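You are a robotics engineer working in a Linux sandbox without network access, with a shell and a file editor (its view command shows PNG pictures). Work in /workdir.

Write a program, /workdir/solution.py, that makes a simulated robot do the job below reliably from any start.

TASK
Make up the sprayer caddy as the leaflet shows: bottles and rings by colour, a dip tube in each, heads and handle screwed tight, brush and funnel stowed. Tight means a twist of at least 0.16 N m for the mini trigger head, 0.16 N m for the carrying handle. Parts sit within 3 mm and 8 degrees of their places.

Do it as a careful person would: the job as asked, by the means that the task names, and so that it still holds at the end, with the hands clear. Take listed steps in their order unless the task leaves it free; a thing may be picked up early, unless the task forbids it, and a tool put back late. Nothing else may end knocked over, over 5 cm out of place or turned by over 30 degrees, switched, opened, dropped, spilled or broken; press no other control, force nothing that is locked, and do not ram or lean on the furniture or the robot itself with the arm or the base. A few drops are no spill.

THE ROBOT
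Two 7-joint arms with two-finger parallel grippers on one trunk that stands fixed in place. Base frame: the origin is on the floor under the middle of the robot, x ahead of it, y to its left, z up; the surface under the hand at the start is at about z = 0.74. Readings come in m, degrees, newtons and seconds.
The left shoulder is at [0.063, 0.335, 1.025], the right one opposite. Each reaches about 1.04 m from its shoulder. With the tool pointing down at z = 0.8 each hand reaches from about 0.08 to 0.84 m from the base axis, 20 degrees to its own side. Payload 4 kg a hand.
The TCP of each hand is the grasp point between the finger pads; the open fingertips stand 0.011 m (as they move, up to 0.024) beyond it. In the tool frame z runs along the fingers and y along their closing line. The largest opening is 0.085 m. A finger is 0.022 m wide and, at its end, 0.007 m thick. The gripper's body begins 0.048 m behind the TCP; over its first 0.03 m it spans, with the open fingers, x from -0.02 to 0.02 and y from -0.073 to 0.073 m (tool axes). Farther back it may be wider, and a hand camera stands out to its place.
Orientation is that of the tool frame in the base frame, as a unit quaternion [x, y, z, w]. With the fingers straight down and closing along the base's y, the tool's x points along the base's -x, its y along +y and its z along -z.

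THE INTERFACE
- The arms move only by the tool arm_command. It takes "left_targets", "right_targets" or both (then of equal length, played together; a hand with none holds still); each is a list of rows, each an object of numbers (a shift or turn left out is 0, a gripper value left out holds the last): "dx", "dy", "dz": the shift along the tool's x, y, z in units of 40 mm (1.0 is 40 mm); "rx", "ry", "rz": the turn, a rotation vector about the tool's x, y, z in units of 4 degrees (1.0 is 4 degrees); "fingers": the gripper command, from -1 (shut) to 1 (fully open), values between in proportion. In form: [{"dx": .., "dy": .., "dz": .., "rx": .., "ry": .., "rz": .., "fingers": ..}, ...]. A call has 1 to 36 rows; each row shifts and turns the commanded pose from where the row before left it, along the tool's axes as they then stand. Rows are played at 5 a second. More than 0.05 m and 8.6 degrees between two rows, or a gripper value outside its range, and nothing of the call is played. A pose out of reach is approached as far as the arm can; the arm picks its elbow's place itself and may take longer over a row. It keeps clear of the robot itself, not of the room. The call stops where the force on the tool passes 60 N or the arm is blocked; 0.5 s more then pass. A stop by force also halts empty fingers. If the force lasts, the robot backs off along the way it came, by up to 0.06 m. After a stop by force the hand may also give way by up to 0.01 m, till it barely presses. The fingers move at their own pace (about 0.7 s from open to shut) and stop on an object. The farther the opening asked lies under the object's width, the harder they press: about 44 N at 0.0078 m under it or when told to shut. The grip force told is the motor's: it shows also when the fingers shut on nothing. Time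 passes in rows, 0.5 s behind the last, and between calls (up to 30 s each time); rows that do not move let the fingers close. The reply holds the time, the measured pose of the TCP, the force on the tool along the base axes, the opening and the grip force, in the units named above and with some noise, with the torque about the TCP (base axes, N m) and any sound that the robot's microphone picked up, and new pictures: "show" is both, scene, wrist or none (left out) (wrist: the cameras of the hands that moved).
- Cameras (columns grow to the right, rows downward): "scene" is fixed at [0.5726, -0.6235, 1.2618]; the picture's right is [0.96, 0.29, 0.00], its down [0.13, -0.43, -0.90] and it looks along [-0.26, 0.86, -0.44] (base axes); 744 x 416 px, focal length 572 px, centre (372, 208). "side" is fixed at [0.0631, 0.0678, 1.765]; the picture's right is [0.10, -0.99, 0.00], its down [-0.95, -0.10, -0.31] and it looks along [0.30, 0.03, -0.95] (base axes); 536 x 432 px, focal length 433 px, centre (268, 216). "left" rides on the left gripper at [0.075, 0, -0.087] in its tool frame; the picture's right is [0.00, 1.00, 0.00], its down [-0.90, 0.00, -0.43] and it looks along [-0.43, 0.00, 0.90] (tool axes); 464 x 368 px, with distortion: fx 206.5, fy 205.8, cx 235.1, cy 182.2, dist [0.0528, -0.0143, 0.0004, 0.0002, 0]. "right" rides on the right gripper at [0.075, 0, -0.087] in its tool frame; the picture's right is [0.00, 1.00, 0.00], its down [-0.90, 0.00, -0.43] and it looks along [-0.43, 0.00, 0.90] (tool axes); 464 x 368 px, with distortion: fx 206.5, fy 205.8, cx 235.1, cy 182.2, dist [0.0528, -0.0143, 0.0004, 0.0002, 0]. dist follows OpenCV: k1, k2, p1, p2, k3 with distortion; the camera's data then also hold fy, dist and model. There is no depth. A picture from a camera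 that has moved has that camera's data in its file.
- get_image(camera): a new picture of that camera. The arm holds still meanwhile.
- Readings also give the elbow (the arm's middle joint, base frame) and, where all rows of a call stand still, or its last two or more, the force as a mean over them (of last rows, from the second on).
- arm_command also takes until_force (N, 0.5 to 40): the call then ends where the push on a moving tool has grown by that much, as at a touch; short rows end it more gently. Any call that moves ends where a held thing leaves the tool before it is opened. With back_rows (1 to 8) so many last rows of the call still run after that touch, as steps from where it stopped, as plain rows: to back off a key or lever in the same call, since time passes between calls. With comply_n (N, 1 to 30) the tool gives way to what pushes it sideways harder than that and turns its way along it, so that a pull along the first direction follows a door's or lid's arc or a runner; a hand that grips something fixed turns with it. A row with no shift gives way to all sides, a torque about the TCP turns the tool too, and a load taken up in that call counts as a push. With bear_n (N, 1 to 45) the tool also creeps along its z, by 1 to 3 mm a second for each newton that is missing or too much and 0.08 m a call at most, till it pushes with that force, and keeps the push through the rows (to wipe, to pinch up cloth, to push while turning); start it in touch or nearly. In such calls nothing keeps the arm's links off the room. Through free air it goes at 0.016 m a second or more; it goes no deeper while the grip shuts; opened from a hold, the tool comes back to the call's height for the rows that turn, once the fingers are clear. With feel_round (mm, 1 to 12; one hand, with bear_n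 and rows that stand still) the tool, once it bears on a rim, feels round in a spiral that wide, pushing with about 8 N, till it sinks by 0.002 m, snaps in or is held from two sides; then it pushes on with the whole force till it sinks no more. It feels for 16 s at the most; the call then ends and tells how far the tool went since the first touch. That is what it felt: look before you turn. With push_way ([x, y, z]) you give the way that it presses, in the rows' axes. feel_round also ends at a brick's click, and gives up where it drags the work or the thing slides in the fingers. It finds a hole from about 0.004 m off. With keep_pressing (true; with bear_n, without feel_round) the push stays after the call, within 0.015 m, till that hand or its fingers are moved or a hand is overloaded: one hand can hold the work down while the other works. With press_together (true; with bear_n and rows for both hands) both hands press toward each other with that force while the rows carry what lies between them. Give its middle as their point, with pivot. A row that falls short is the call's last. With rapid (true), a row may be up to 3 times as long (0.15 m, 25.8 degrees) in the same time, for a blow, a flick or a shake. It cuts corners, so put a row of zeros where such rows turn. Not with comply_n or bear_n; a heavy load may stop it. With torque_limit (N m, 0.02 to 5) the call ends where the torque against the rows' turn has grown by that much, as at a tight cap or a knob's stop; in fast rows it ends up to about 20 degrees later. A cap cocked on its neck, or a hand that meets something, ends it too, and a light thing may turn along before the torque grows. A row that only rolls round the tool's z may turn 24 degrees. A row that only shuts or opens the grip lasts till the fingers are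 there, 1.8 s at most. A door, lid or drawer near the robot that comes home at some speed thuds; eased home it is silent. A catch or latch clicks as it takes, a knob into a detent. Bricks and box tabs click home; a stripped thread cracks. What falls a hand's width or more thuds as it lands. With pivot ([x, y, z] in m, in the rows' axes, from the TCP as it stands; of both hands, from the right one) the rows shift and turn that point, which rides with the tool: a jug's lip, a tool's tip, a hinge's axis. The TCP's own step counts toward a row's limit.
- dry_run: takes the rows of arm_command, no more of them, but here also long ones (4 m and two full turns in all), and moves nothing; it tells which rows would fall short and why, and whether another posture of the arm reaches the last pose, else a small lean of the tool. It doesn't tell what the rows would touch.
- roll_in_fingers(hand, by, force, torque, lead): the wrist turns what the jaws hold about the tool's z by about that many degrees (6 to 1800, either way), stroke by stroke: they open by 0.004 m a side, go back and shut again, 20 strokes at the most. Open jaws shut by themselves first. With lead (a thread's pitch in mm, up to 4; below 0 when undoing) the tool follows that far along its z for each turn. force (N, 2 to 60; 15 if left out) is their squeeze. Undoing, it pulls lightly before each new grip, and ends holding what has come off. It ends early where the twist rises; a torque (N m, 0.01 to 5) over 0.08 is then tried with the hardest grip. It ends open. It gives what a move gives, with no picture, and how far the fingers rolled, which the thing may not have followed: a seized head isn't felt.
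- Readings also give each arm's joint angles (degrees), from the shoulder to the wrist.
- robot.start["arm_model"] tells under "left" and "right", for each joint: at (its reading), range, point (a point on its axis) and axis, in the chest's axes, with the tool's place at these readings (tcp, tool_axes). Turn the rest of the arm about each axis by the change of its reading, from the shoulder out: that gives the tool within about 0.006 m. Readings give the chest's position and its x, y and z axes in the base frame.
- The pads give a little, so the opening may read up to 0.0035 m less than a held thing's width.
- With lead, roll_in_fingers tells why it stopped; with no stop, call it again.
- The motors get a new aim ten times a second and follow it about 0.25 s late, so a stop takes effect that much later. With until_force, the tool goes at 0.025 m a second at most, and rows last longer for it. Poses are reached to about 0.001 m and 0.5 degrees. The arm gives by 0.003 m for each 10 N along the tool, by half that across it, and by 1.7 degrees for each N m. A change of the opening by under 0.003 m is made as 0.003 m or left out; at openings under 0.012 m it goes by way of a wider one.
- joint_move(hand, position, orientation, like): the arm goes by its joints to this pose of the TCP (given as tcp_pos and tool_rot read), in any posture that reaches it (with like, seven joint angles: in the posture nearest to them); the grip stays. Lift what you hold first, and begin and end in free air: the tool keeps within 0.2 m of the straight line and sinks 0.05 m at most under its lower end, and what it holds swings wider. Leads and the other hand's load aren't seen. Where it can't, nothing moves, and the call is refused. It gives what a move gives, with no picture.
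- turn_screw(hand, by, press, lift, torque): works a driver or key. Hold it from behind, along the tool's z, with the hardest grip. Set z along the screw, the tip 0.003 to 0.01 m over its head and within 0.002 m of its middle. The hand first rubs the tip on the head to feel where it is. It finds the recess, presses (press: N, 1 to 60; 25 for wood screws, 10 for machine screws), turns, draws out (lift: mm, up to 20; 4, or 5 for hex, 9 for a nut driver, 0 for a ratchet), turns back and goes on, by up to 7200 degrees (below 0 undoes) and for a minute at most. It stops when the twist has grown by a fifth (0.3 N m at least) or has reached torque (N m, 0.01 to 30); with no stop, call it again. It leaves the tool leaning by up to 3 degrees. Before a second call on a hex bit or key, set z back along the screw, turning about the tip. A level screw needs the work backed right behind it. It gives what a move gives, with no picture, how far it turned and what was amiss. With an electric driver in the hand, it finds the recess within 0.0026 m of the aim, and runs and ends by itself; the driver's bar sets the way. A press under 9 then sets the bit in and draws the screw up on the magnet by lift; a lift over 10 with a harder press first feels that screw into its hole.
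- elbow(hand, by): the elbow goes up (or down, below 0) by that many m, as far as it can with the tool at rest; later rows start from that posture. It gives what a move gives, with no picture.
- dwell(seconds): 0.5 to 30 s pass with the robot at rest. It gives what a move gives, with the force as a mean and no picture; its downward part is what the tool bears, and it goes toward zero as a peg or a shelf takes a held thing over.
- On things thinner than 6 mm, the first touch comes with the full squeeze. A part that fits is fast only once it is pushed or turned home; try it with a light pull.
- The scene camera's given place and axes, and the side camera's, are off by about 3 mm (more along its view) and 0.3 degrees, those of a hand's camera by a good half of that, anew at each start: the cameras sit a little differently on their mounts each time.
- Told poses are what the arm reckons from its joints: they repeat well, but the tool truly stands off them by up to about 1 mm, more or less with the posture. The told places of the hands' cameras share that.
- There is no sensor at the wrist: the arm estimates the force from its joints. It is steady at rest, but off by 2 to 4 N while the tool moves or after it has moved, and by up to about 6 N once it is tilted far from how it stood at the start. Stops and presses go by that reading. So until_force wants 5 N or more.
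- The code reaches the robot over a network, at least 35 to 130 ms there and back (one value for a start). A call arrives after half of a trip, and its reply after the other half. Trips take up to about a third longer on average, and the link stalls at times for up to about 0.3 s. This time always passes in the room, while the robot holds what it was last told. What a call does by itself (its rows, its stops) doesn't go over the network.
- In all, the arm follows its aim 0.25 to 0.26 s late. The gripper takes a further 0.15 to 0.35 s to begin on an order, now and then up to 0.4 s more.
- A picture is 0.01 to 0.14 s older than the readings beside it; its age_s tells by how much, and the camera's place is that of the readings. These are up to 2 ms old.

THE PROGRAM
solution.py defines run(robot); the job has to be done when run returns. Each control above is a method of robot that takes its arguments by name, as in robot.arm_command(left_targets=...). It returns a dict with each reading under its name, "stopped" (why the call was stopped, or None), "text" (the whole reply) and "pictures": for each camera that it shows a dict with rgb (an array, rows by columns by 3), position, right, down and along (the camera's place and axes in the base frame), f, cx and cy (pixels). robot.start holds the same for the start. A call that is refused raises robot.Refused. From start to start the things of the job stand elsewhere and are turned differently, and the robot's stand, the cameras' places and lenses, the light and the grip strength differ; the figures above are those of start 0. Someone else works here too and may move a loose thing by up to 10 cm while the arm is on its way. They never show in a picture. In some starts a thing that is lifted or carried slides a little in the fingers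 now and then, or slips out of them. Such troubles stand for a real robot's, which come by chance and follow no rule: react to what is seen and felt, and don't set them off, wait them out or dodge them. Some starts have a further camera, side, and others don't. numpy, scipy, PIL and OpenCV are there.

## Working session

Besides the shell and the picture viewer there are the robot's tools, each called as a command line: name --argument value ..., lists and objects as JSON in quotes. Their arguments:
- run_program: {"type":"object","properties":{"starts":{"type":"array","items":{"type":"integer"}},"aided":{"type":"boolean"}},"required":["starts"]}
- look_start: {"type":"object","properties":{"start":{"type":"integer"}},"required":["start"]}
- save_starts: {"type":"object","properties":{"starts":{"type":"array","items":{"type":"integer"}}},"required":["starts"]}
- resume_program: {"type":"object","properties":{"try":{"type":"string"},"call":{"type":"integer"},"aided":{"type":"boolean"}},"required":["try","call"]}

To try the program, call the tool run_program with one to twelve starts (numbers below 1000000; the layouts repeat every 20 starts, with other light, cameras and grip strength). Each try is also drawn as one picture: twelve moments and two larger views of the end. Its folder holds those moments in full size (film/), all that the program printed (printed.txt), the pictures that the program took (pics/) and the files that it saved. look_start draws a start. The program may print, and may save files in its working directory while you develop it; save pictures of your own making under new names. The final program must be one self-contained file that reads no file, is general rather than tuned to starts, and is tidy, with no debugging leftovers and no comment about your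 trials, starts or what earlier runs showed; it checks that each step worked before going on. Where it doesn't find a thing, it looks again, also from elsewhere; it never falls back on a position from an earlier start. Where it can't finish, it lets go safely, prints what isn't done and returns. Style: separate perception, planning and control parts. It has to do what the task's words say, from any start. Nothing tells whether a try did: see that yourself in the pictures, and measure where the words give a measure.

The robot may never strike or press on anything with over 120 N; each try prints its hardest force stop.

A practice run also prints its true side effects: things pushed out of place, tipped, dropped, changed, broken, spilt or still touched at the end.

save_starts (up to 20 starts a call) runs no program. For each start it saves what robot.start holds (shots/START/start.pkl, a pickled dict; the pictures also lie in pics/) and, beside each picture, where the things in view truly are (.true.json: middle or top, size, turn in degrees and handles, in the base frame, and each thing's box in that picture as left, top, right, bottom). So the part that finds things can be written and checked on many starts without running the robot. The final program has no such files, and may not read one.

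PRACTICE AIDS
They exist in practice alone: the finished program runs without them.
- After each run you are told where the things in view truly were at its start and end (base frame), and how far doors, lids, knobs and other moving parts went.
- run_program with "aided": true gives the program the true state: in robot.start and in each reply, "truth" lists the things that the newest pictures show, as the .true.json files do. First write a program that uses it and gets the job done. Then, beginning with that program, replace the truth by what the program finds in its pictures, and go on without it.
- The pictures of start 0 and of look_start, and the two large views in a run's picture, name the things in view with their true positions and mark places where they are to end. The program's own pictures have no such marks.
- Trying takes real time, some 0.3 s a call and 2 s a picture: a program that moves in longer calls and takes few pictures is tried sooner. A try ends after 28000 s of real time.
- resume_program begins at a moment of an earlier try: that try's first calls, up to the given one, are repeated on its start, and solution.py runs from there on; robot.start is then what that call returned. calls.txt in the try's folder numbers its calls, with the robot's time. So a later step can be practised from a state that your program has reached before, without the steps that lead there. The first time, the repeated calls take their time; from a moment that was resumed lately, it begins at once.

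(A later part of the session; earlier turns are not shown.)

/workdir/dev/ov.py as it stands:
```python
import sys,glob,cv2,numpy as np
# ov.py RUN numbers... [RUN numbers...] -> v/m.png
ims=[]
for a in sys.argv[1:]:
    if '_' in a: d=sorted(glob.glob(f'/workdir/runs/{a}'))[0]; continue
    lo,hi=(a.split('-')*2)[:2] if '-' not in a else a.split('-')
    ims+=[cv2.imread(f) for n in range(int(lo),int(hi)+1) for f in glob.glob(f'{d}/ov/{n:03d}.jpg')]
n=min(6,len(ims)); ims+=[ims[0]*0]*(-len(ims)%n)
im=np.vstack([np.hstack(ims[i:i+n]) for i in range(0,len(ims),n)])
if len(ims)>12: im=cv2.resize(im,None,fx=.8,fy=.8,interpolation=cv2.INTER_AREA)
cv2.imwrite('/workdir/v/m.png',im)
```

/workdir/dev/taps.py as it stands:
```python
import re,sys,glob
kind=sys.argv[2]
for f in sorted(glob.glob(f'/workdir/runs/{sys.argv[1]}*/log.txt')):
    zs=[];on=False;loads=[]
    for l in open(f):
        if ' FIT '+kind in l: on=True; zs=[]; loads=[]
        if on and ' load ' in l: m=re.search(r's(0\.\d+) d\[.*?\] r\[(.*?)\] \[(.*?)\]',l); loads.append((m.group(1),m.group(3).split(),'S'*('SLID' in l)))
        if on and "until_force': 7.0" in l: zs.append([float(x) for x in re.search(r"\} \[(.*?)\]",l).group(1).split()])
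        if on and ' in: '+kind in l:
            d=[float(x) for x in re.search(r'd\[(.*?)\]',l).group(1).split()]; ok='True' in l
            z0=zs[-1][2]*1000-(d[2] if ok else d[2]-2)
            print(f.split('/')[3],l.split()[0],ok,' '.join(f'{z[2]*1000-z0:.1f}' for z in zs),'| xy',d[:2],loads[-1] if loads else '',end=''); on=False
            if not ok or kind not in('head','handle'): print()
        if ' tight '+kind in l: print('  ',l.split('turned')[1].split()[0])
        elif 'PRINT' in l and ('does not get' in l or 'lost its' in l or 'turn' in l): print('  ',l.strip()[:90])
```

```bash
cd /workdir; python3 dev/taps.py 030 head; grep -h "THREAD\|CAUGHT" runs/030*/log.txt | cut -d' ' -f4- | tr '\n' ';'; echo; grep -H " tight " runs/030*/log.txt | awk '{printf "%s ", $9} END {print ""}'
```

```text
030_start23 687s True 5.8 5.8 7.3 0.8 | xy [-1.3, 0.3] ('0.82', ['1.7', '-0.5', '51.'], '')   746
030_start23 827s True 5.8 5.9 7.5 0.7 | xy [-0.7, 0.5] ('0.75', ['-0.', '-0.7', '53.8'], '')   753
030_start23 958s True 1.1 | xy [0.1, 0.5] ('0.79', ['-1.', '1.4', '53.4'], '')   745
030_start23 1114s True 0.1 | xy [0.4, -0.0] ('0.67', ['0.5', '-0.4', '53.1'], '')   753
030_start26 630s True 1.4 | xy [0.3, -0.0] ('0.81', ['-2.3', '-0.5', '52.9'], 'S')   749
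030_start26 794s True 0.8 | xy [-0.1, -0.7] ('0.69', ['0.9', '-0.8', '51.2'], '')   717
030_start26 916s True 0.8 | xy [0.6, -0.1] ('0.73', ['1.5', '-0.5', '53.'], '')   720
030_start26 1068s True 1.0 | xy [0.6, -0.3] ('0.72', ['-0.8', '-1.3', '52.4'], '')   743
030_start30 707s True 6.7 1.6 | xy [-0.6, 0.2] ('0.78', ['-3.5', '-0.4', '54.3'], '')   725
030_start30 930s False 28.3 28.4 28.7 28.3 28.4 28.4 28.3 28.1 28.8 28.5 28.6 28.3 28.5 | xy [1.5, 0.6] ('0.63', ['3.', '-0.5', '57.1'], 'S')
030_start30 997s False 26.8 27.0 26.6 27.0 26.6 26.8 26.8 25.0 27.9 26.8 27.3 26.8 27.1 | xy [1.9, -1.2] ('0.61', ['2.4', '0.1', '57.5'], '')
030_start30 1064s True 6.2 6.8 5.3 0.2 | xy [-1.0, -0.1] ('0.60', ['-0.7', '0.2', '53.'], '')   745
030_start30 1280s True 6.7 1.3 | xy [-1.0, 0.3] ('0.76', ['1.7', '-1.3', '51.8'], '')   745
030_start30 1501s True 0.5 | xy [-0.4, 0.0] ('0.63', ['4.6', '0.7', '52.9'], '')   741
030_start31 637s True 1.6 | xy [-0.8, 0.0] ('0.87', ['-0.3', '0.6', '52.6'], '')   745
030_start31 787s True 0.8 | xy [-0.0, 0.0] ('0.82', ['-2.1', '0.3', '52.4'], '')   717
030_start31 955s True 1.1 | xy [-0.6, -0.3] ('0.79', ['-2.7', '0.3', '51.'], '')   721
030_start31 1085s True 5.1 5.2 7.0 6.7 5.3 0.3 | xy [-0.3, 0.8] ('0.71', ['0.4', '0.', '53.9'], 'S')   724
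030_start32 668s True 1.4 | xy [0.2, -0.3] ('0.79', ['1.7', '0.7', '53.4'], '')   745
030_start32 852s True 4.7 4.4 | xy [0.1, 0.5] ('0.76', ['-0.1', '0.4', '55.2'], 'S')   839
030_start32 1113s True 7.3 7.2 2.1 | xy [0.4, -0.8] ('0.82', ['-4.3', '0.3', '55.'], '')   745
030_start32 1386s False 39.5 39.4 39.6 39.5 39.6 39.6 39.6 39.3 39.5 39.3 39.6 39.5 39.5 | xy [1.5, -0.2] ('0.56', ['7.4', '0.4', '55.'], '')
030_start32 1461s False 27.2 27.2 27.5 27.4 27.1 27.3 27.0 26.7 27.4 26.8 27.5 27.2 27.3 | xy [1.0, 1.4] ('0.67', ['3.1', '-0.2', '54.7'], 'S')
030_start32 1571s True 5.1 5.4 5.2 5.3 5.3 5.4 7.0 7.0 5.1 7.0 6.4 7.0 0.2 | xy [-0.7, -1.6] ('0.69', ['-0.3', '0.1', '52.9'], '')   745
030_start33 641s True 2.6 | xy [0.5, 0.2] ('0.76', ['-1.9', '0.3', '52.4'], '')   757
030_start33 810s False 25.6 26.0 25.4 27.6 25.5 25.9 26.2 26.0 27.9 28.0 27.6 27.8 27.7 | xy [1.1, 1.1] ('0.69', ['0.3', '-1.2', '53.4'], '')
030_start33 868s True 5.5 6.1 7.7 6.1 7.6 6.1 7.6 7.8 6.2 7.8 7.8 7.9 0.9 | xy [2.1, 0.5] ('0.72', ['0.5', '-1.1', '53.3'], '')   749
030_start33 1090s True 4.4 | xy [0.6, 0.7] ('0.70', ['0.2', '-1.4', '50.6'], '')   765
030_start33 1306s True 6.6 6.2 1.4 | xy [-0.1, -1.0] ('0.85', ['1.7', '0.', '53.'], '')   753
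030_start34 694s True 1.0 | xy [0.9, 0.4] ('0.82', ['4.1', '-1.1', '51.3'], '')   749
030_start34 900s False 30.7 30.5 30.5 30.7 30.8 30.7 30.6 30.7 30.7 30.4 31.0 30.6 30.6 | xy [1.2, 0.0] ('0.72', ['-0.5', '-0.5', '59.9'], '')
030_start34 966s False 25.5 25.7 27.2 25.6 27.4 27.3 27.5 27.4 27.3 27.2 27.4 27.3 27.2 | xy [1.8, -1.7] ('0.69', ['-4.4', '0.4', '62.1'], '')
030_start34 1069s False 29.7 29.9 30.0 29.8 29.8 29.9 29.8 29.9 29.8 28.1 28.1 29.6 29.7 | xy [-1.9, -1.6] ('0.76', ['2.3', '-0.2', '53.1'], 'S')
030_start34 1138s False 27.3 29.2 28.8 29.2 27.3 27.8 28.6 28.9 29.2 28.8 28.9 29.0 29.0 | xy [-2.4, -1.2] ('0.71', ['0.2', '-0.3', '53.9'], '')
030_start34 1251s False 42.6 30.4 31.0 30.5 30.8 31.0 30.6 30.4 31.3 30.5 31.1 30.5 31.1 | xy [0.5, -1.3] ('0.70', ['6.8', '-0.8', '50.'], '')
030_start34 1319s False 27.3 27.2 25.5 25.6 27.2 25.5 27.4 27.5 27.4 27.3 27.3 27.3 27.4 | xy [0.7, -1.6] ('0.77', ['-0.2', '1.1', '52.2'], '')
030_start34 1404s True 6.2 6.6 4.8 6.4 4.7 4.9 4.9 6.5 6.5 -0.4 | xy [0.0, 1.2] ('0.71', ['-0.', '0.6', '54.'], '')   749
030_start34 1577s True 0.8 | xy [0.4, 0.3] ('0.80', ['1.3', '-1.', '53.2'], 'S')   745
030_start34 1750s True 0.5 | xy [0.0, 0.0] ('0.76', ['-0.1', '1.1', '53.6'], 'S')   749
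030_start35 673s True 0.7 | xy [0.3, -0.6] ('0.69', ['-2.1', '-1.5', '53.9'], 'S')   717
030_start35 837s True 4.4 4.2 | xy [0.0, 0.9] ('0.73', ['1.4', '-1.4', '52.4'], 'S')   758
030_start35 1020s True 6.5 5.6 5.7 0.3 | xy [-0.6, -0.5] ('0.76', ['2.8', '1.5', '50.9'], 'S')   717
030_start35 1159s True 4.2 | xy [0.3, -0.7] ('0.68', ['1.2', '-1.7', '50.4'], 'S')   741
030_start36 627s True 6.1 1.0 | xy [-0.9, 0.3] ('0.71', ['-0.5', '-0.2', '53.5'], '')   749
030_start36 785s True 8.6 2.0 | xy [-0.6, 0.9] ('0.69', ['1.2', '1.1', '54.1'], '')   749
030_start36 965s True 6.6 6.8 1.3 | xy [0.4, -1.3] ('0.82', ['0.8', '1.4', '53.8'], 'S')   716
030_start36 1118s True 7.2 7.2 0.4 | xy [0.1, -0.8] ('0.65', ['0.4', '1.5', '53.6'], '')   742
030_start37 687s True 1.3 | xy [0.3, 0.0] ('0.79', ['2.1', '0.2', '50.7'], '')   721
030_start37 841s True -0.5 | xy [0.2, -0.6] ('0.80', ['0.8', '1.6', '54.7'], 'S')   753
030_start37 982s True 4.9 4.9 -0.2 | xy [-0.9, -0.1] ('0.72', ['0.4', '0.2', '54.5'], 'S')   739
030_start37 1150s True 0.2 | xy [0.2, -0.1] ('0.71', ['0.2', '1.3', '54.2'], '')   716
 THREAD True sunk 3.0 wound 250; THREAD True sunk 3.8 wound 250; CAUGHT True; THREAD True sunk 2.0 wound 250; THREAD True sunk 2.8 wound 249; THREAD True sunk 2.3 wound 250; THREAD True sunk 2.3 wound 250; CAUGHT True; THREAD True sunk 2.5 wound 250; THREAD True sunk 2.6 wound 250; THREAD True sunk 3.0 wound 250; CAUGHT False; CAUGHT False; THREAD True sunk 2.3 wound 250; CAUGHT True; THREAD True sunk 2.7 wound 250; THREAD True sunk 2.6 wound 250; THREAD True sunk 2.7 wound 250; THREAD True sunk 2.5 wound 240; CAUGHT True; THREAD True sunk 2.9 wound 250; THREAD True sunk 2.1 wound 180; THREAD True sunk 3.0 wound 250; THREAD True sunk 6.9 wound 250; CAUGHT True; THREAD True sunk 3.4 wound 250;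 CAUGHT False; CAUGHT False; THREAD True sunk 2.3 wound 240; THREAD True sunk 7.2 wound 250; CAUGHT False; THREAD True sunk 3.7 wound 250; CAUGHT True; THREAD True sunk 7.3 wound 250; THREAD True sunk 2.6 wound 250; THREAD True sunk 2.8 wound 250; CAUGHT False; CAUGHT False; CAUGHT False; CAUGHT False; CAUGHT False; CAUGHT False; THREAD True sunk 1.8 wound 200; CAUGHT True; THREAD True sunk 2.6 wound 250; THREAD True sunk 2.5 wound 250; THREAD True sunk 3.2 wound 250; THREAD True sunk 7.8 wound 250; CAUGHT True; THREAD True sunk 2.7 wound 250; THREAD True sunk 6.4 wound 210; THREAD True sunk 3.9 wound 250; THREAD True sunk 4.3 wound 250; CAUGHT True; THREAD True sunk 3.8 wound 250; THREAD True sunk 3.6 wound 250; THREAD True sunk 2.6 wound 250; THREAD True sunk 2.3 wound 250; CAUGHT True; THREAD True sunk 1.9 wound 180; THREAD True sunk 2.3 wound 250;
746 753 745 753 1085 749 717 720 743 1081 725 745 745 741 1084 745 717 721 724 1081 745 839 745 745 1081 757 749 765 753 1085 749 749 745 749 1081 717 758 717 741 1085 749 749 716 742 1081 721 753 739 716 
```

```bash
cd /workdir; n=$(grep -n "TAKE handle" runs/030_start37/log.txt | head -1 | cut -d: -f1); tail -n +$n runs/030_start37/log.txt | grep -v "  \. " | cut -c1-190 | head -120
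```

```text
1235s c719 u66 TAKE handle left tilt 18 w14 at [0.7919 0.3922 0.7726] cost 0.15 open 0.028 rise 0.016 0.0015
1244s c725 u66  recheck handle True m0.46 s0.47 d[ 5.1  5.6 -0.1] r[-0.8 -1.8 -1.5]  v123 ov137
1249s c728 u67  recheck handle True m0.39 s0.45 d[0. 0. 0.] r[0. 0. 0.]  v124 ov138
1257s c734 u67  load handle m0.22 s0.52 d[-5.9  0.9  8.7] r[ 0.3  4.6 -0.5] [-75.4   0.9  -0. ]  v125 SLID px5.4 ov139
1257s c734 u69 SETDOWN handle left tilt 11 w14 at [0.4581 0.3207 0.7737] cost 0.10 open 0.028 rise 0.015
1272s c740 u70  load handle m0.19 s0.51 d[-1.4  0.6  1. ] r[-0.1  1.1  0.2] [-76.8   1.5   1. ]  v127 SLID px2.2 ov140
1281s c744 u70 TAKE handle right tilt 25 w14 at [0.458  0.31   0.7692] cost 0.44 open 0.028 rise 0.016 0.0015
1294s c749 u71  recheck handle True m0.31 s0.56 d[0. 0. 0.] r[0. 0. 0.]  v128 ov141
1299s c752 u71  recheck handle True m0.39 s0.53 d[ 5.   0.4 -0.7] r[-7.6  0.4 -1.3]  v129 ov142
1302s c755 u71  recheck handle True m0.44 s0.49 d[0. 0. 0.] r[0. 0. 0.]  v130 ov143
1310s c761 u72  load handle m0.35 s0.55 d[-8.3  1.  17.3] r[ 0.1 -4.9 -0.2] [64.4  1.  61.7]  v131 SLID px7.5 ov144
1310s c761 u72 HANDOVER handle left [ 0.4586 -0.0224  0.9012] 0.11
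1313s c762 u72 REFUSED joint_move it found no way there; nothing moved
1328s c772 u73  offered handle m-0.10 s0.25 d[ 2.5  7.6 -4.6] r[4.9 1.3 2.2] v133 ov145
1328s c772 u73 PRINT Trouble: the left hand does not see the handle where it is held out.
1330s c774 u73 HANDOVER handle left [ 0.4586 -0.0224  0.9012] 0.05
1344s c783 u73  offered handle m-0.11 s0.24 d[-6.  11.9 -8.6] r[-2.5  3.9 -1.2] v135 ov146
1344s c783 u73 PRINT Trouble: the left hand does not see the handle where it is held out.
1346s c785 u73 PUTAWAY handle
1346s c785 u73 SETDOWN handle right tilt 29 w14 at [0.4464 0.3211 0.782 ] cost 0.36 open 0.028 rise 0.015
1362s c794 u75  load handle m0.31 s0.56 d[ 1.1 -1.1 -0.1] r[0.4 0.9 0.2] [65.5 -0.1 61.6]  v137 SLID px2.9 ov147
1373s c798 u75 TAKE handle right tilt 25 w14 at [0.448  0.32   0.7692] cost 0.42 open 0.028 rise 0.016 0.0015
1376s c802 u75  recheck handle True m0.31 s0.57 d[0. 0. 0.] r[0. 0. 0.]  v138 ov148
1382s c805 u75  recheck handle True m0.37 s0.50 d[ 0.1  1.  -0.6] r[0.6 4.  0.4]  v139 ov149
1384s c808 u76  recheck handle True m0.42 s0.42 d[-2.6  0.9  1.2] r[0.3 0.8 0.6]  v140 ov150
1388s c811 u76  recheck handle True m0.43 s0.43 d[ 0.4 -0.5 -1.2] r[ 1.8  1.1 -0.3]  v141 ov151
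1396s c817 u77  load handle m0.41 s0.59 d[-10.2   1.   21.9] r[-0.1 -9.   0.8] [62.4  1.  65.4]  v142 SLID px7.3 ov152
1396s c817 u77 HANDOVER handle left [ 0.4601 -0.0198  0.8991] 0.05
1409s c826 u78  offered handle m-0.12 s0.28 d[  6.4   9.3 -13.9] r[5.  5.5 3.2] v144 ov153
1409s c826 u78 PRINT Trouble: the left hand does not see the handle where it is held out.
1412s c828 u78 HANDOVER handle left [ 0.4601 -0.0198  0.8991] 0.04
1423s c837 u79  offered handle m-0.01 s0.19 d[  5.   -0.8 -23.8] r[10.5 12.7 -1.5] v146 ov154
1423s c837 u79 PRINT Trouble: the left hand does not see the handle where it is held out.
1425s c839 u79 PUTAWAY handle
1425s c839 u79 SETDOWN handle right tilt 33 w14 at [0.4464 0.3133 0.7799] cost 0.37 open 0.028 rise 0.015
1443s c848 u80  load handle m0.44 s0.54 d[-0.6 -0.4 -4.4] r[ 0.1  3.7 -0.5] [61.8  0.6 61. ]  v148 SLID px2.8 ov155
1452s c852 u80 TAKE handle right tilt 25 w14 at [0.4494 0.315  0.7692] cost 0.42 open 0.028 rise 0.016 0.0015
1456s c856 u81  recheck handle True m0.29 s0.53 d[-0.3  4.4  4.7] r[-0.6  2.  -2. ]  v149 ov156
1461s c859 u81  recheck handle True m0.27 s0.47 d[ 0.   2.2 -5.4] r[-2.2  4.   1.1]  v150 ov157
1463s c862 u81  recheck handle True m0.28 s0.50 d[0. 0. 0.] r[0. 0. 0.]  v151 ov158
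1472s c868 u82  load handle m0.29 s0.54 d[-4.8  2.8 13.7] r[-0.2 -2.3  1.4] [68.7  2.8 57.5]  v152 SLID px8.2 ov159
1472s c868 u82 HANDOVER handle left [ 0.4597 -0.0259  0.9025] 0.07
1486s c877 u83  offered handle m-0.15 s0.35 d[-7.8  5.9  8.9] r[ 9.2 -0.6  4.9] v154 ov160
1486s c877 u83 PRINT Trouble: the left hand does not see the handle where it is held out.
1488s c879 u83 HANDOVER handle left [ 0.4597 -0.0259  0.9025] 0.05
1500s c888 u84  offered handle m-0.20 s0.34 d[-5.7  7.4  8.1] r[10.9  0.1  5.3] v156 ov161
1500s c888 u84 PRINT Trouble: the left hand does not see the handle where it is held out.
1503s c890 u84 PUTAWAY handle
1503s c890 u84 SETDOWN handle right tilt 27 w14 at [0.5218 0.3146 0.7803] cost 0.38 open 0.028 rise 0.015
1519s c899 u85  load handle m0.31 s0.56 d[-0.4 -1.2  7.1] r[ 0.1 -4.  -0.7] [68.3  1.6 64.5]  v158  px2.8 ov162
1528s c903 u85 TAKE handle right tilt 25 w14 at [0.5244 0.315  0.7692] cost 0.42 open 0.028 rise 0.016 0.0015
1532s c907 u86  recheck handle True m0.22 s0.51 d[-4.9  2.6  5. ] r[-1.4  2.3 -1.2]  v159 ov163
1537s c910 u86  recheck handle True m0.34 s0.45 d[0. 0. 0.] r[0. 0. 0.]  v160 ov164
1546s c916 u87  load handle m0.30 s0.57 d[-5.5  0.3 27.4] r[ -0.  -11.3   0.2] [67.6  0.3 71. ]  v161 SLID px10.6 ov165
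1546s c916 u87 SETDOWN handle right tilt 59 w14 at [0.4586 0.2941 0.8346] cost 0.39 open 0.028 rise 0.015
1549s c917 u87 REFUSED joint_move it found no way there; nothing moved
1560s c924 u88  load handle m0.33 s0.60 d[-1.5 -0.4  4.9] r[ 0.1 -2.1  0.2] [66.2 -0.1 75.9]  v163 SLID px2.1 ov166
1570s c928 u88 TAKE handle left tilt 0 w16 at [0.458  0.32   0.8954] cost 0.00 open 0.030 rise 0.016 0.0015
1581s c934 u89  recheck handle False m-0.20 s0.15 d[0. 0. 0.] r[0. 0. 0.]  v164 ov167
1581s c934 u89 PRINT Not where it was: handle.
1590s c944 u89 search handle m0.49 s0.52 True [0.589  0.1965 0.7581] tilt 87  ov168
1590s c944 u89 HUNT handle None 0
1590s c944 u91 TAKE funnel right tilt 3 w44 at [ 0.4626 -0.1835  0.825 ] cost 0.00 open 0.058 rise 0.032 0.0015
1601s c949 u91  recheck rack True m0.00 s0.76 d[ 0.3 -0.5  0. ] r[-0.  -0.   0.2]  v168 
1601s c949 u91  recheck brush True m-0.56 s0.65 d[-1.1  0.1  0. ] r[0. 0. 1.]  v168 
1601s c949 u91  recheck funnel True m0.15 s0.80 d[0. 0. 0.] r[0. 0. 0.]  v168 ov169
1606s c952 u91  recheck rack True m0.34 s0.82 d[1. 0. 0.] r[ 0.   0.  -0.3]  v169 
1606s c952 u91  recheck brush True m-0.30 s0.62 d[0.5 0.1 0. ] r[ 0.  -0.   0.1]  v169 
1606s c952 u91  recheck funnel True m0.37 s0.77 d[ 0.5 -1.1  0. ] r[-0.9 -0.6 -2.2]  v169 ov170
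1615s c958 u91  load funnel m0.13 s0.76 d[-3.8  0.3  0.9] r[-0.4 -2.8 -0.2] [-4.3  0.3 78.1]  v170  px1.6 ov171
1615s c958 u92 FIT funnel right tilt 3 w44 at [0.531  0.1063 0.8342] cost 0.03 open 0.058 rise 0.025
1621s c962 u92  recheck caddy True m-0.15 s0.74 d[ 1.4 -0.3  0. ] r[ 0.  0. -0.]  v171 
1621s c962 u92  aim [0.5325 0.1058 0.746 ] d[0. 0. 0.] r[0. 0. 0.] ov172
1630s c968 u92  recheck caddy True m0.01 s0.71 d[-0.2 -0.2  0. ] r[-0.  -0.  -0.1]  v172 
1630s c968 u93  load funnel m-0.27 s0.58 d[-2.8  0.6 -1. ] r[-0.1 -2.5  0. ] [-3.4  0.6 76.2]  v172  px1.1 ov173
1630s c968 u93  aim [0.5323 0.1057 0.746 ] d[0. 0. 0.] r[0. 0. 0.] ov174
1636s c970 u93  in: funnel True calls 2 d[-0.2 -0.5 -0. ] r[0.3 0.2 0.2] seat [0.5323 0.1057 0.756 ]
1642s c975 u93  recheck caddy True m-0.08 s0.72 d[0.1 0.1 0. ] r[-0.  0. -0.]  v173 
1642s c975 u93  inspect funnel True m0.11 s0.77 d[ 0.2 -0.6  0.2] r[-0.3  0.   0.1]  v173 ov175
1642s c975 u93 DONE funnel
1642s c975 u93 CHECKPOINT 975
1642s c975 u96 TAKE brush right tilt 15 w15 at [ 0.5136 -0.1853  0.8545] cost 0.18 open 0.029 rise 0.032 0.0015
1652s c981 u96  recheck rack True m0.15 s0.96 d[-0.3 -0.2  0. ] r[ 0.  -0.   0.1]  v174 
1652s c981 u96  recheck brush True m-0.16 s0.71 d[-0.1 -0.4  0. ] r[ 0.  -0.   0.5]  v174 ov176
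1654s c984 u96  recheck rack True m0.38 s0.89 d[-0.1 -0.1  0. ] r[-0.   0.  -0.1]  v175 
1654s c984 u96  recheck brush True m-0.03 s0.78 d[-0.1  0.   0. ] r[-0.   0.   1.7]  v175 ov177
1663s c990 u96  load brush m-0.54 s0.77 d[-0.2  0.1  0.4] r[-0.1 -0.9  0.1] [ 26.2   0.1 103.9]  v176  px1.0 ov178
1663s c990 u96 FIT brush right tilt 14 w15 at [0.6624 0.0984 0.8652] cost 0.27 open 0.029 rise 0.023
1675s c995 u96  recheck caddy True m-0.10 s0.69 d[-0.7 -0.2  0. ] r[-0.  -0.   0.1]  v177 
1675s c995 u96  aim [0.6615 0.0982 0.746 ] d[0. 0. 0.] r[0. 0. 0.] ov179
1681s c999 u96  recheck caddy True m-0.12 s0.64 d[0.1 0.3 0. ] r[ 0.  0. -0.]  v178 
1681s c999 u97  load brush m-0.30 s0.68 d[-6.8 -0.6 -2.2] r[ 0.4 -7.1 -0.1] [ 19.7  -0.6 101.4]  v178 SLID px4.1 ov180
1681s c999 u97  aim [0.6617 0.0985 0.746 ] d[0. 0. 0.] r[0. 0. 0.] ov181
1684s c1002 u97  recheck caddy True m-0.12 s0.62 d[0.1 0.2 0. ] r[ 0.  -0.  -0.1]  v179 
1684s c1002 u98  load brush m-0.32 s0.64 d[-12.4   0.4  -9.9] r[ -0.7 -12.8  -0.4] [ 7.3 -0.2 91.5]  v179 SLID px8.8 ov182
1684s c1002 u98  aim [0.6618 0.0986 0.746 ] d[0. 0. 0.] r[0. 0. 0.] ov183
1688s c1005 u99  recheck caddy True m-0.07 s0.61 d[0.  0.1 0. ] r[-0. -0. -0.]  v180 
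1688s c1005 u99  load brush m-0.31 s0.61 d[ 0.2 -0.  -0.8] r[ 0.1 -0.4  0.1] [ 7.5 -0.3 90.7]  v180  px0.3 ov184
1688s c1005 u99  aim [0.6618 0.0987 0.746 ] d[0. 0. 0.] r[0. 0. 0.] ov185
1690s c1006 u99 REFUSED arm_command row 1 steps farther than a row can; nothing moved
1690s c1007 u99 Traceback (most recent call last):
  File "solution.py", line 2867, in attempt
    step(*arguments)
    ~~~~^^^^^^^^^^^^
  File "solution.py", line 2839, in advance
    return self.carry_on(self.slot, part)
           ~~~~~~~~~~~~~^^^^^^^^^^^^^^^^^
  File "solution.py", line 2827, in carry_on
    return self.hands.fit(part, slot, step) if step.in_slot else self.hands.set_down(part, step)
           ~~~~~~~~~~~~~~^^^^^^^^^^^^^^^^^^
  File "solution.py", line 2953, in g
    r=f(self,*a,**k)
  File "solution.py", line 2590, in fit
    is_in = self.press_in(part, slot, stop)
  File "solution.py", line 2953, in g
    r=f(self,*a,**k)
  File "solution.py", line 2953, in g
    r=f(self,*a,**k)
  File "solution.py", line 2554, in press_in
    self.body.play(hand, poses, until_force=TOUCH)
```

```bash
cd /workdir; grep "search handle" runs/030_start37/log.txt | cut -c1-150; python3 dev/ov.py 030_start37 137-148 
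```

```text
40s c28 u12 search handle m0.70 s0.60 True [0.798  0.392  0.7523] tilt 92  ov13
1590s c944 u89 search handle m0.49 s0.52 True [0.589  0.1965 0.7581] tilt 87  ov168
```

View /workdir/v/m.png

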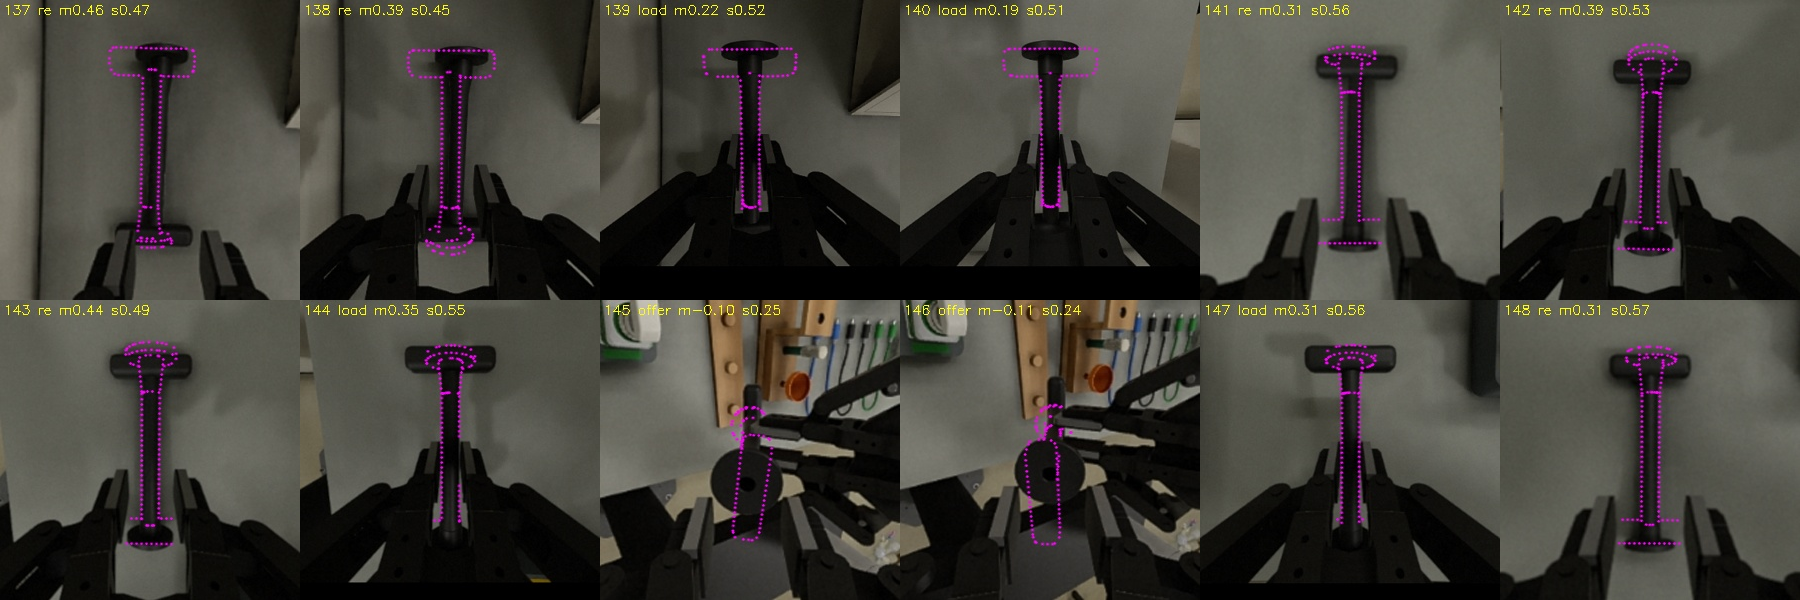

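```bash
cd /workdir; cat src/c2_find.py
```

```text
# ======================================================================================
# Perception: finding things
# ======================================================================================

def table_profile(views, xs, ys):
    """Each view's log colours on a grid over the table top; NaN where the view does not show it."""
    points = box(xs, ys, [TABLE])
    grids = []
    for view in views:
        pixels, depth = view.project(points)
        colours = np.log(sample(cv2.GaussianBlur(view.rgb.astype(np.float32), (0, 0), 0.8), pixels) + 12)
        colours[~view.covers(pixels, depth) | (sample(view.masked.astype(np.float32), pixels) > 0)] = np.nan
        grids.append(colours.reshape(len(xs), len(ys), 3))
    return np.array(grids)


def typical(samples):
    """For each row, the median of its valid samples, or 0 where there are too few."""
    return np.array([np.median(row[np.isfinite(row)]) if np.isfinite(row).sum() > 25 else 0.0 for row in samples])


def mount_error(views):
    """How a hand's camera sits off its told place, from where its pictures show the hand's own fingers."""
    first = views[0]
    fingers = Thing("fingers", pads_shape(first.openings[first.hand]), np.eye(4), hand=first.hand)
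    fit_edges([Unknown(fingers, 2.0, 0.02, pivot=CAMERA[:3, 3])], views, blurs=(4, 3, 2, 1.3, 0.9, 0.7))
    camera = invert(first.tools[first.hand]) @ first.pose
    return invert(camera) @ invert(fingers.pose) @ camera


def find_wall(views):
    """The y of the wall on the left, from the dark line at its foot; None if no such line shows."""
    ys = np.arange(0.36, 0.76, 0.002)
    grids = table_profile(views, np.arange(0.3, 0.85, 0.005), ys).mean(axis=3)
    valleys = np.minimum(grids[..., 16:], grids[..., :-16]) - grids[..., 8:-8]
    depths = typical(valleys.reshape(-1, len(ys) - 16).T)
    return ys[np.argmax(depths) + 8] if depths.max() > 0.025 else None


def find_edge(views):
    """The x of the table's near edge, from the change of colour there; None if no clear change shows."""
    xs = np.arange(0.212, 0.42, 0.002)
    grids = table_profile(views, xs, np.arange(-0.25, 0.42, 0.005))
    changes = np.linalg.norm(grids[:, 4:] - grids[:, :-4], axis=3)
    changes = typical(changes.swapaxes(0, 1).reshape(len(xs) - 4, -1))
    return xs[np.argmax(changes) + 2] if changes.max() > 0.25 else None


class Evidence:
    """What some views say for or against each tone, leaving out what known things account for."""

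    def __init__(self, views, known):
        self.views, self.known = list(views), list(known)
        self._maps = {}

    def only(self, views):
        part = Evidence(views, self.known)
        part._maps = self._maps
        return part

    def map(self, view, tone):
        """From -1 (not that tone) to 1 for each pixel; 0 where the pixel tells nothing."""
        if (view, tone) not in self._maps:
            values = view.tone(tone).astype(np.float32) / 255
            values = values * 1.6 - 0.6 if tone == "white" else values * 2 - 1
            alike = {"black", "dark"} if tone in ("black", "dark") else None if tone == "print" else {tone}
            backdrops = [thing for thing in self.known if thing.kind == "leaflet"]
            explained = view.silhouette(self.known, alike) | view.silhouette(backdrops)
            if tone == "orange":
                values[view.silhouette(self.known, {"wood"}) & (values < 0.9)] = -0.5
            values[explained] = np.minimum(values[explained], 0)
            values[view.masked] = 0
            self._maps[view, tone] = values
        return self._maps[view, tone]

    def layer(self, tone, height, xs, ys):
        """The views' mean evidence for a tone on a level grid."""
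        points = box(xs, ys, [height])
        total, count = np.zeros(len(points), np.float32), np.zeros(len(points), np.float32)
        for view in self.views:
            pixels, depth = view.project(points)
            values = sample(self.map(view, tone), pixels) * view.covers(pixels, depth)
            total += values
            count += values != 0
        return ((total - 0.5) / (count + 0.5)).reshape(len(xs), len(ys))

    def match(self, thing, poses):
        """For each pose, how well the thing's tones meet the pictures (-1 to 1), and how much of it was seen."""
        skin = thing.shape.skin
        total, seen = np.zeros((2, len(skin), len(poses)))
        for view in self.views:
            placed = view.tools[thing.hand] @ poses if thing.hand else poses
            R, t = placed[:, :3, :3], placed[:, :3, 3]
            sight = np.argmax((np.einsum("nji,nj->ni", R, view.eye - t) - thing.shape.centre) @ Shape.SIGHTS.T, axis=1)
            for k, (tone, (points, areas)) in enumerate(skin.items()):
                world = points @ R.transpose(0, 2, 1) + t[:, None]
                pixels, depth = view.project(world)
                share = areas[sight] * view.covers(pixels, depth)
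                if not share.any():
                    continue
                if len(poses) == 1:
                    share[0] *= ~view.hidden(world[0], self.known)
                values = sample(self.map(view, tone), pixels)
                total[k] += np.sum(share * np.where(share > 0, values, np.maximum(values, 0)), axis=1)
                seen[k] += np.sum(np.maximum(share, 0) * np.where(values == 0, 0.3, 1), axis=1)
        return all_of(total / (seen + 0.2)) - 0.1 / (seen.mean(axis=0) + 0.2), seen.mean(axis=0)


def all_of(scores):
    """Joins the scores of several tones so that none of them may be missing."""
    return 0.6 * np.mean(scores, axis=0) + 0.4 * np.min(scores, axis=0)


def resting_poses(thing, floor, askew):
    """Poses in which the thing rests on a floor or, if askew, leans at any angle, with its centre over the origin."""
    shape, turns, ups = thing.shape, KINDS[thing.kind].turns, KINDS[thing.kind].ups
    if askew:
        ups = spread_directions(20) if turns else [turn(Y, angle) @ Z for angle in range(0, 181, 20)]
    poses = []
    for up in ups:
        period = 360 if abs(up[2]) < 0.999 else 360 / turns if turns else 1
        step = np.clip(np.degrees(0.008 / shape.radius) * (1.7 if thing.kind == "head" or askew else 1), 3, 30)
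        for yaw in np.arange(0, period, step):
            R = turn(Z, yaw) @ swing(up, Z)
            poses.append(pose([*-(R @ shape.centre)[:2], floor - (shape.corners @ R[2]).min()], R))
    return np.array(poses)


def propose(evidence, thing, poses, area, count):
    """Slides each pose over the area and returns the placings that the evidence favours most."""
    cell = np.clip(thing.shape.radius / 20, 4 * MM, 10 * MM)
    rim = int(1.1 * thing.shape.radius / cell) + 3
    xs, ys = (np.arange(low - rim * cell, high + rim * cell, cell) for low, high in area.T)
    rows, columns = len(xs) - 2 * rim, len(ys) - 2 * rim
    layers, found = {}, []
    for T in poses:
        from_above = Shape.SIGHTS @ T[2, :3] > 0.75
        votes = np.zeros((len(thing.shape.skin), rows, columns), np.float32)
        for k, (tone, (points, areas)) in enumerate(thing.shape.skin.items()):
            weights = areas[from_above].mean(axis=0)
            count_here = 10 + 50 // len(votes)
            marks = (np.arange(count_here) + 0.5) * np.abs(weights).sum() / count_here
            chosen = np.searchsorted(np.cumsum(np.abs(weights)), marks)
            for point, inside in zip(carry(T, points[chosen]), weights[chosen] > 0):
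                level = round(max(point[2], TABLE) / (2 * cell))
                if (tone, level) not in layers:
                    layer = evidence.layer(tone, level * 2 * cell, xs, ys)
                    layers[tone, level] = {True: layer, False: -np.maximum(layer, 0)}
                i, j = np.round(point[:2] / cell).astype(int) + rim
                votes[k] += layers[tone, level][inside][i:i + rows, j:j + columns]
            votes[k] /= max(1, np.sum(weights[chosen] > 0))
        votes = all_of(votes)
        peaks = np.argwhere((votes == cv2.dilate(votes, np.ones((7, 7), np.uint8))) & (votes > -0.9))
        for i, j in peaks[np.argsort(-votes[tuple(peaks.T)])[:8]]:
            found.append((votes[i, j], shifted(T, [xs[i + rim], ys[j + rim], 0])))
    found.sort(key=lambda entry: -entry[0])
    return np.array([T for _, T in found[:count]]).reshape(-1, 4, 4)


def difference(thing, A, B):
    """How far the thing's surface moves, at most, between two poses; turns that cannot be seen do not count."""
    turns, shape = KINDS[thing.kind].turns, thing.shape
    if not turns:
        ends = np.array([[0, 0, shape.low[2]], [0, 0, shape.high[2]]])
        return np.linalg.norm(carry(A, ends) - carry(B, ends), axis=1).max()
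    corners = box(*np.c_[shape.low, shape.high])
    return min(np.linalg.norm(carry(A, corners) - carry(B @ pose(rotation=turn(Z, 360 * k / turns)), corners), axis=1).max()
               for k in range(turns))


def distinct(thing, poses, apart, count):
    """The first poses that differ from all those before them."""
    kept = []
    for T in poses:
        if all(difference(thing, T, other) > apart for other in kept):
            kept.append(T)
            if len(kept) == count:
                break
    return np.array(kept).reshape(-1, 4, 4)


def jitter(thing, poses, shift, tilt, random):
    """The poses, each moved at random and turned about the thing's centre."""
    spins = Rotation.from_rotvec(np.radians(tilt) * random.normal(size=(len(poses), 3))).as_matrix()
    centres = poses[:, :3, :3] @ thing.shape.centre + poses[:, :3, 3]
    moved = poses.copy()
    moved[:, :3, :3] = spins @ poses[:, :3, :3]
    moved[:, :3, 3] = centres - moved[:, :3, :3] @ thing.shape.centre + np.multiply(shift, MM) * random.normal(size=centres.shape)
    return moved


def climb(evidence, thing, poses, shift, tilt, rounds=6, tries=14):
    """Improves each pose's match by ever smaller random steps; the best come first."""
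    random = np.random.default_rng(1)
    for scale in np.geomspace(1, 0.25, rounds):
        trials = jitter(thing, np.repeat(poses, tries, axis=0), scale * np.array(shift), scale * np.array(tilt), random)
        trials[::tries] = poses
        scores = evidence.match(thing, trials)[0]
        if not thing.hand:
            lowest = (trials[:, 2, :3] @ thing.shape.corners.T).min(axis=1) + trials[:, 2, 3]
            scores -= 40 * np.maximum(TABLE - 1 * MM - lowest, 0)
        scores = scores.reshape(-1, tries)
        poses = trials.reshape(-1, tries, 4, 4)[np.arange(len(poses)), scores.argmax(axis=1)]
    return poses[np.argsort(-scores.max(axis=1))]


@dataclass
class Sighting:
    thing: Thing
    match: float = -1.0     # of its tones
    support: float = 0.0    # of its edges
    edges: int = 0          # how many points on its edges the views should show
    in_sight: bool = False  # whether they show enough of its place to tell

    @property
    def quality(self):
        return 0.4 * self.match + 0.6 * self.support

    @property
    def weight(self):
        """How much of the pictures it explains."""
        return (self.support - 0.35) * self.edges

    @property
    def credible(self):
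        if not self.thing.hand and self.thing.lowest < TABLE - 12 * MM:
            return False
        return self.support >= (0.3 if self.thing.kind == "leaflet" else np.interp(self.match, [-0.25, 0.15], [0.52, 0.41]))


def examine(evidence, thing, shift, tilt, pivot=None, blurs=(3.0, 2.0, 1.3, 0.9, 0.7)):
    """Fits the thing's edges from where it is thought to be, and judges the result."""
    unknown = Unknown(thing, shift, tilt, pivot)
    fit_edges([unknown], evidence.views, evidence.known, blurs=blurs)
    match, seen = evidence.match(thing, thing.pose[None])
    return Sighting(thing, match[0], unknown.support * min(1, unknown.seen / 30), unknown.seen,
                    unknown.seen >= 30 and seen[0] > 0.3)


def stands(thing):
    return thing.pose[2, 2] > 0.9999


def freedom(thing):
    """How far (mm) and about which axes (degrees) a resting thing may differ from a rough pose."""
    spread = min(12, np.degrees(0.005 / thing.shape.radius))
    if stands(thing):
        return (3, 3, 0.7), (0.01, 0.01, spread)
    return (3, 3, 3), (spread if thing.kind in ("head", "funnel") else spread / 2,) * 3


def polish(evidence, sighting, shift, tilt, tries=3):
    """Starts the fit anew from nearby poses, in case it stuck short of the best one."""
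    random = np.random.default_rng(2)
    rolls = (0, 18, -18) if sighting.thing.kind == "head" else (0,)
    for k in range(len(rolls) + tries):
        thing = sighting.thing
        if k < len(rolls):
            T = thing.pose @ pose(rotation=turn(Z, rolls[k]))
        else:
            T = jitter(thing, thing.pose[None], shift, tilt, random)[0]
        sighting = max(sighting, examine(evidence, thing.at(T, thing.hand), shift, tilt), key=lambda option: option.quality)
    return sighting


def is_vacant(thing, poses, known):
    """For each pose, whether no known thing is there already."""
    centres = poses[:, :3, :3] @ thing.shape.centre + poses[:, :3, 3]
    vacant = np.ones(len(poses), bool)
    for other in known if len(poses) else ():
        if not other.hand:
            vacant &= other.shape.distance(carry(invert(other.pose), centres)) > -2 * MM
            vacant &= (other.kind != thing.kind) | (np.linalg.norm(centres - other.centre, axis=1) > 15 * MM)
    return vacant


def search(views, known, thing, area, floors, guesses=(), askew=False):
    """The best sighting of a thing that rests on one of the floors in the area, or at one of the guessed poses."""
    kind, evidence = thing.kind, Evidence(views, known)
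    count = 2 if askew or kind in ("leaflet", "rack", "board") else 1

    def around(T):
        return evidence.only(view for view in views if view.covers(*view.project(carry(T, thing.shape.centre)), border=-60))

    poses = np.vstack([resting_poses(thing, floor, askew) for floor in floors])
    if kind == "leaflet":
        poses = poses[poses[:, 0, 0] > 0.85]
    poses = propose(evidence, thing, poses, area, 600 * count)
    many = dict(head=6, funnel=2).get(kind, 1)
    poses = poses[is_vacant(thing, poses, known)]
    poses = poses[np.argsort(-evidence.match(thing, poses)[0])] if len(poses) else poses
    poses = distinct(thing, poses[:200 * count], max(15 * MM, 0.2 * thing.shape.radius), 5 * many * count)
    poses = [climb(around(T), thing, T[None], *freedom(thing.at(T)))[0] for T in poses]
    poses.sort(key=lambda T: -around(T).match(thing, np.array([T, T]))[0][0])
    sightings = [examine(around(T), thing.at(T), *freedom(thing.at(T))) for T in poses[:(2 + many) * count] + list(guesses)]
    best = max(sightings, key=lambda sighting: (sighting.credible, sighting.quality), default=Sighting(thing))
    if best.in_sight:
        best = polish(around(best.thing.pose), best, *freedom(best.thing), tries=4 * (many > 1) * (1 + (best.support < 0.62)))
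    return best
```

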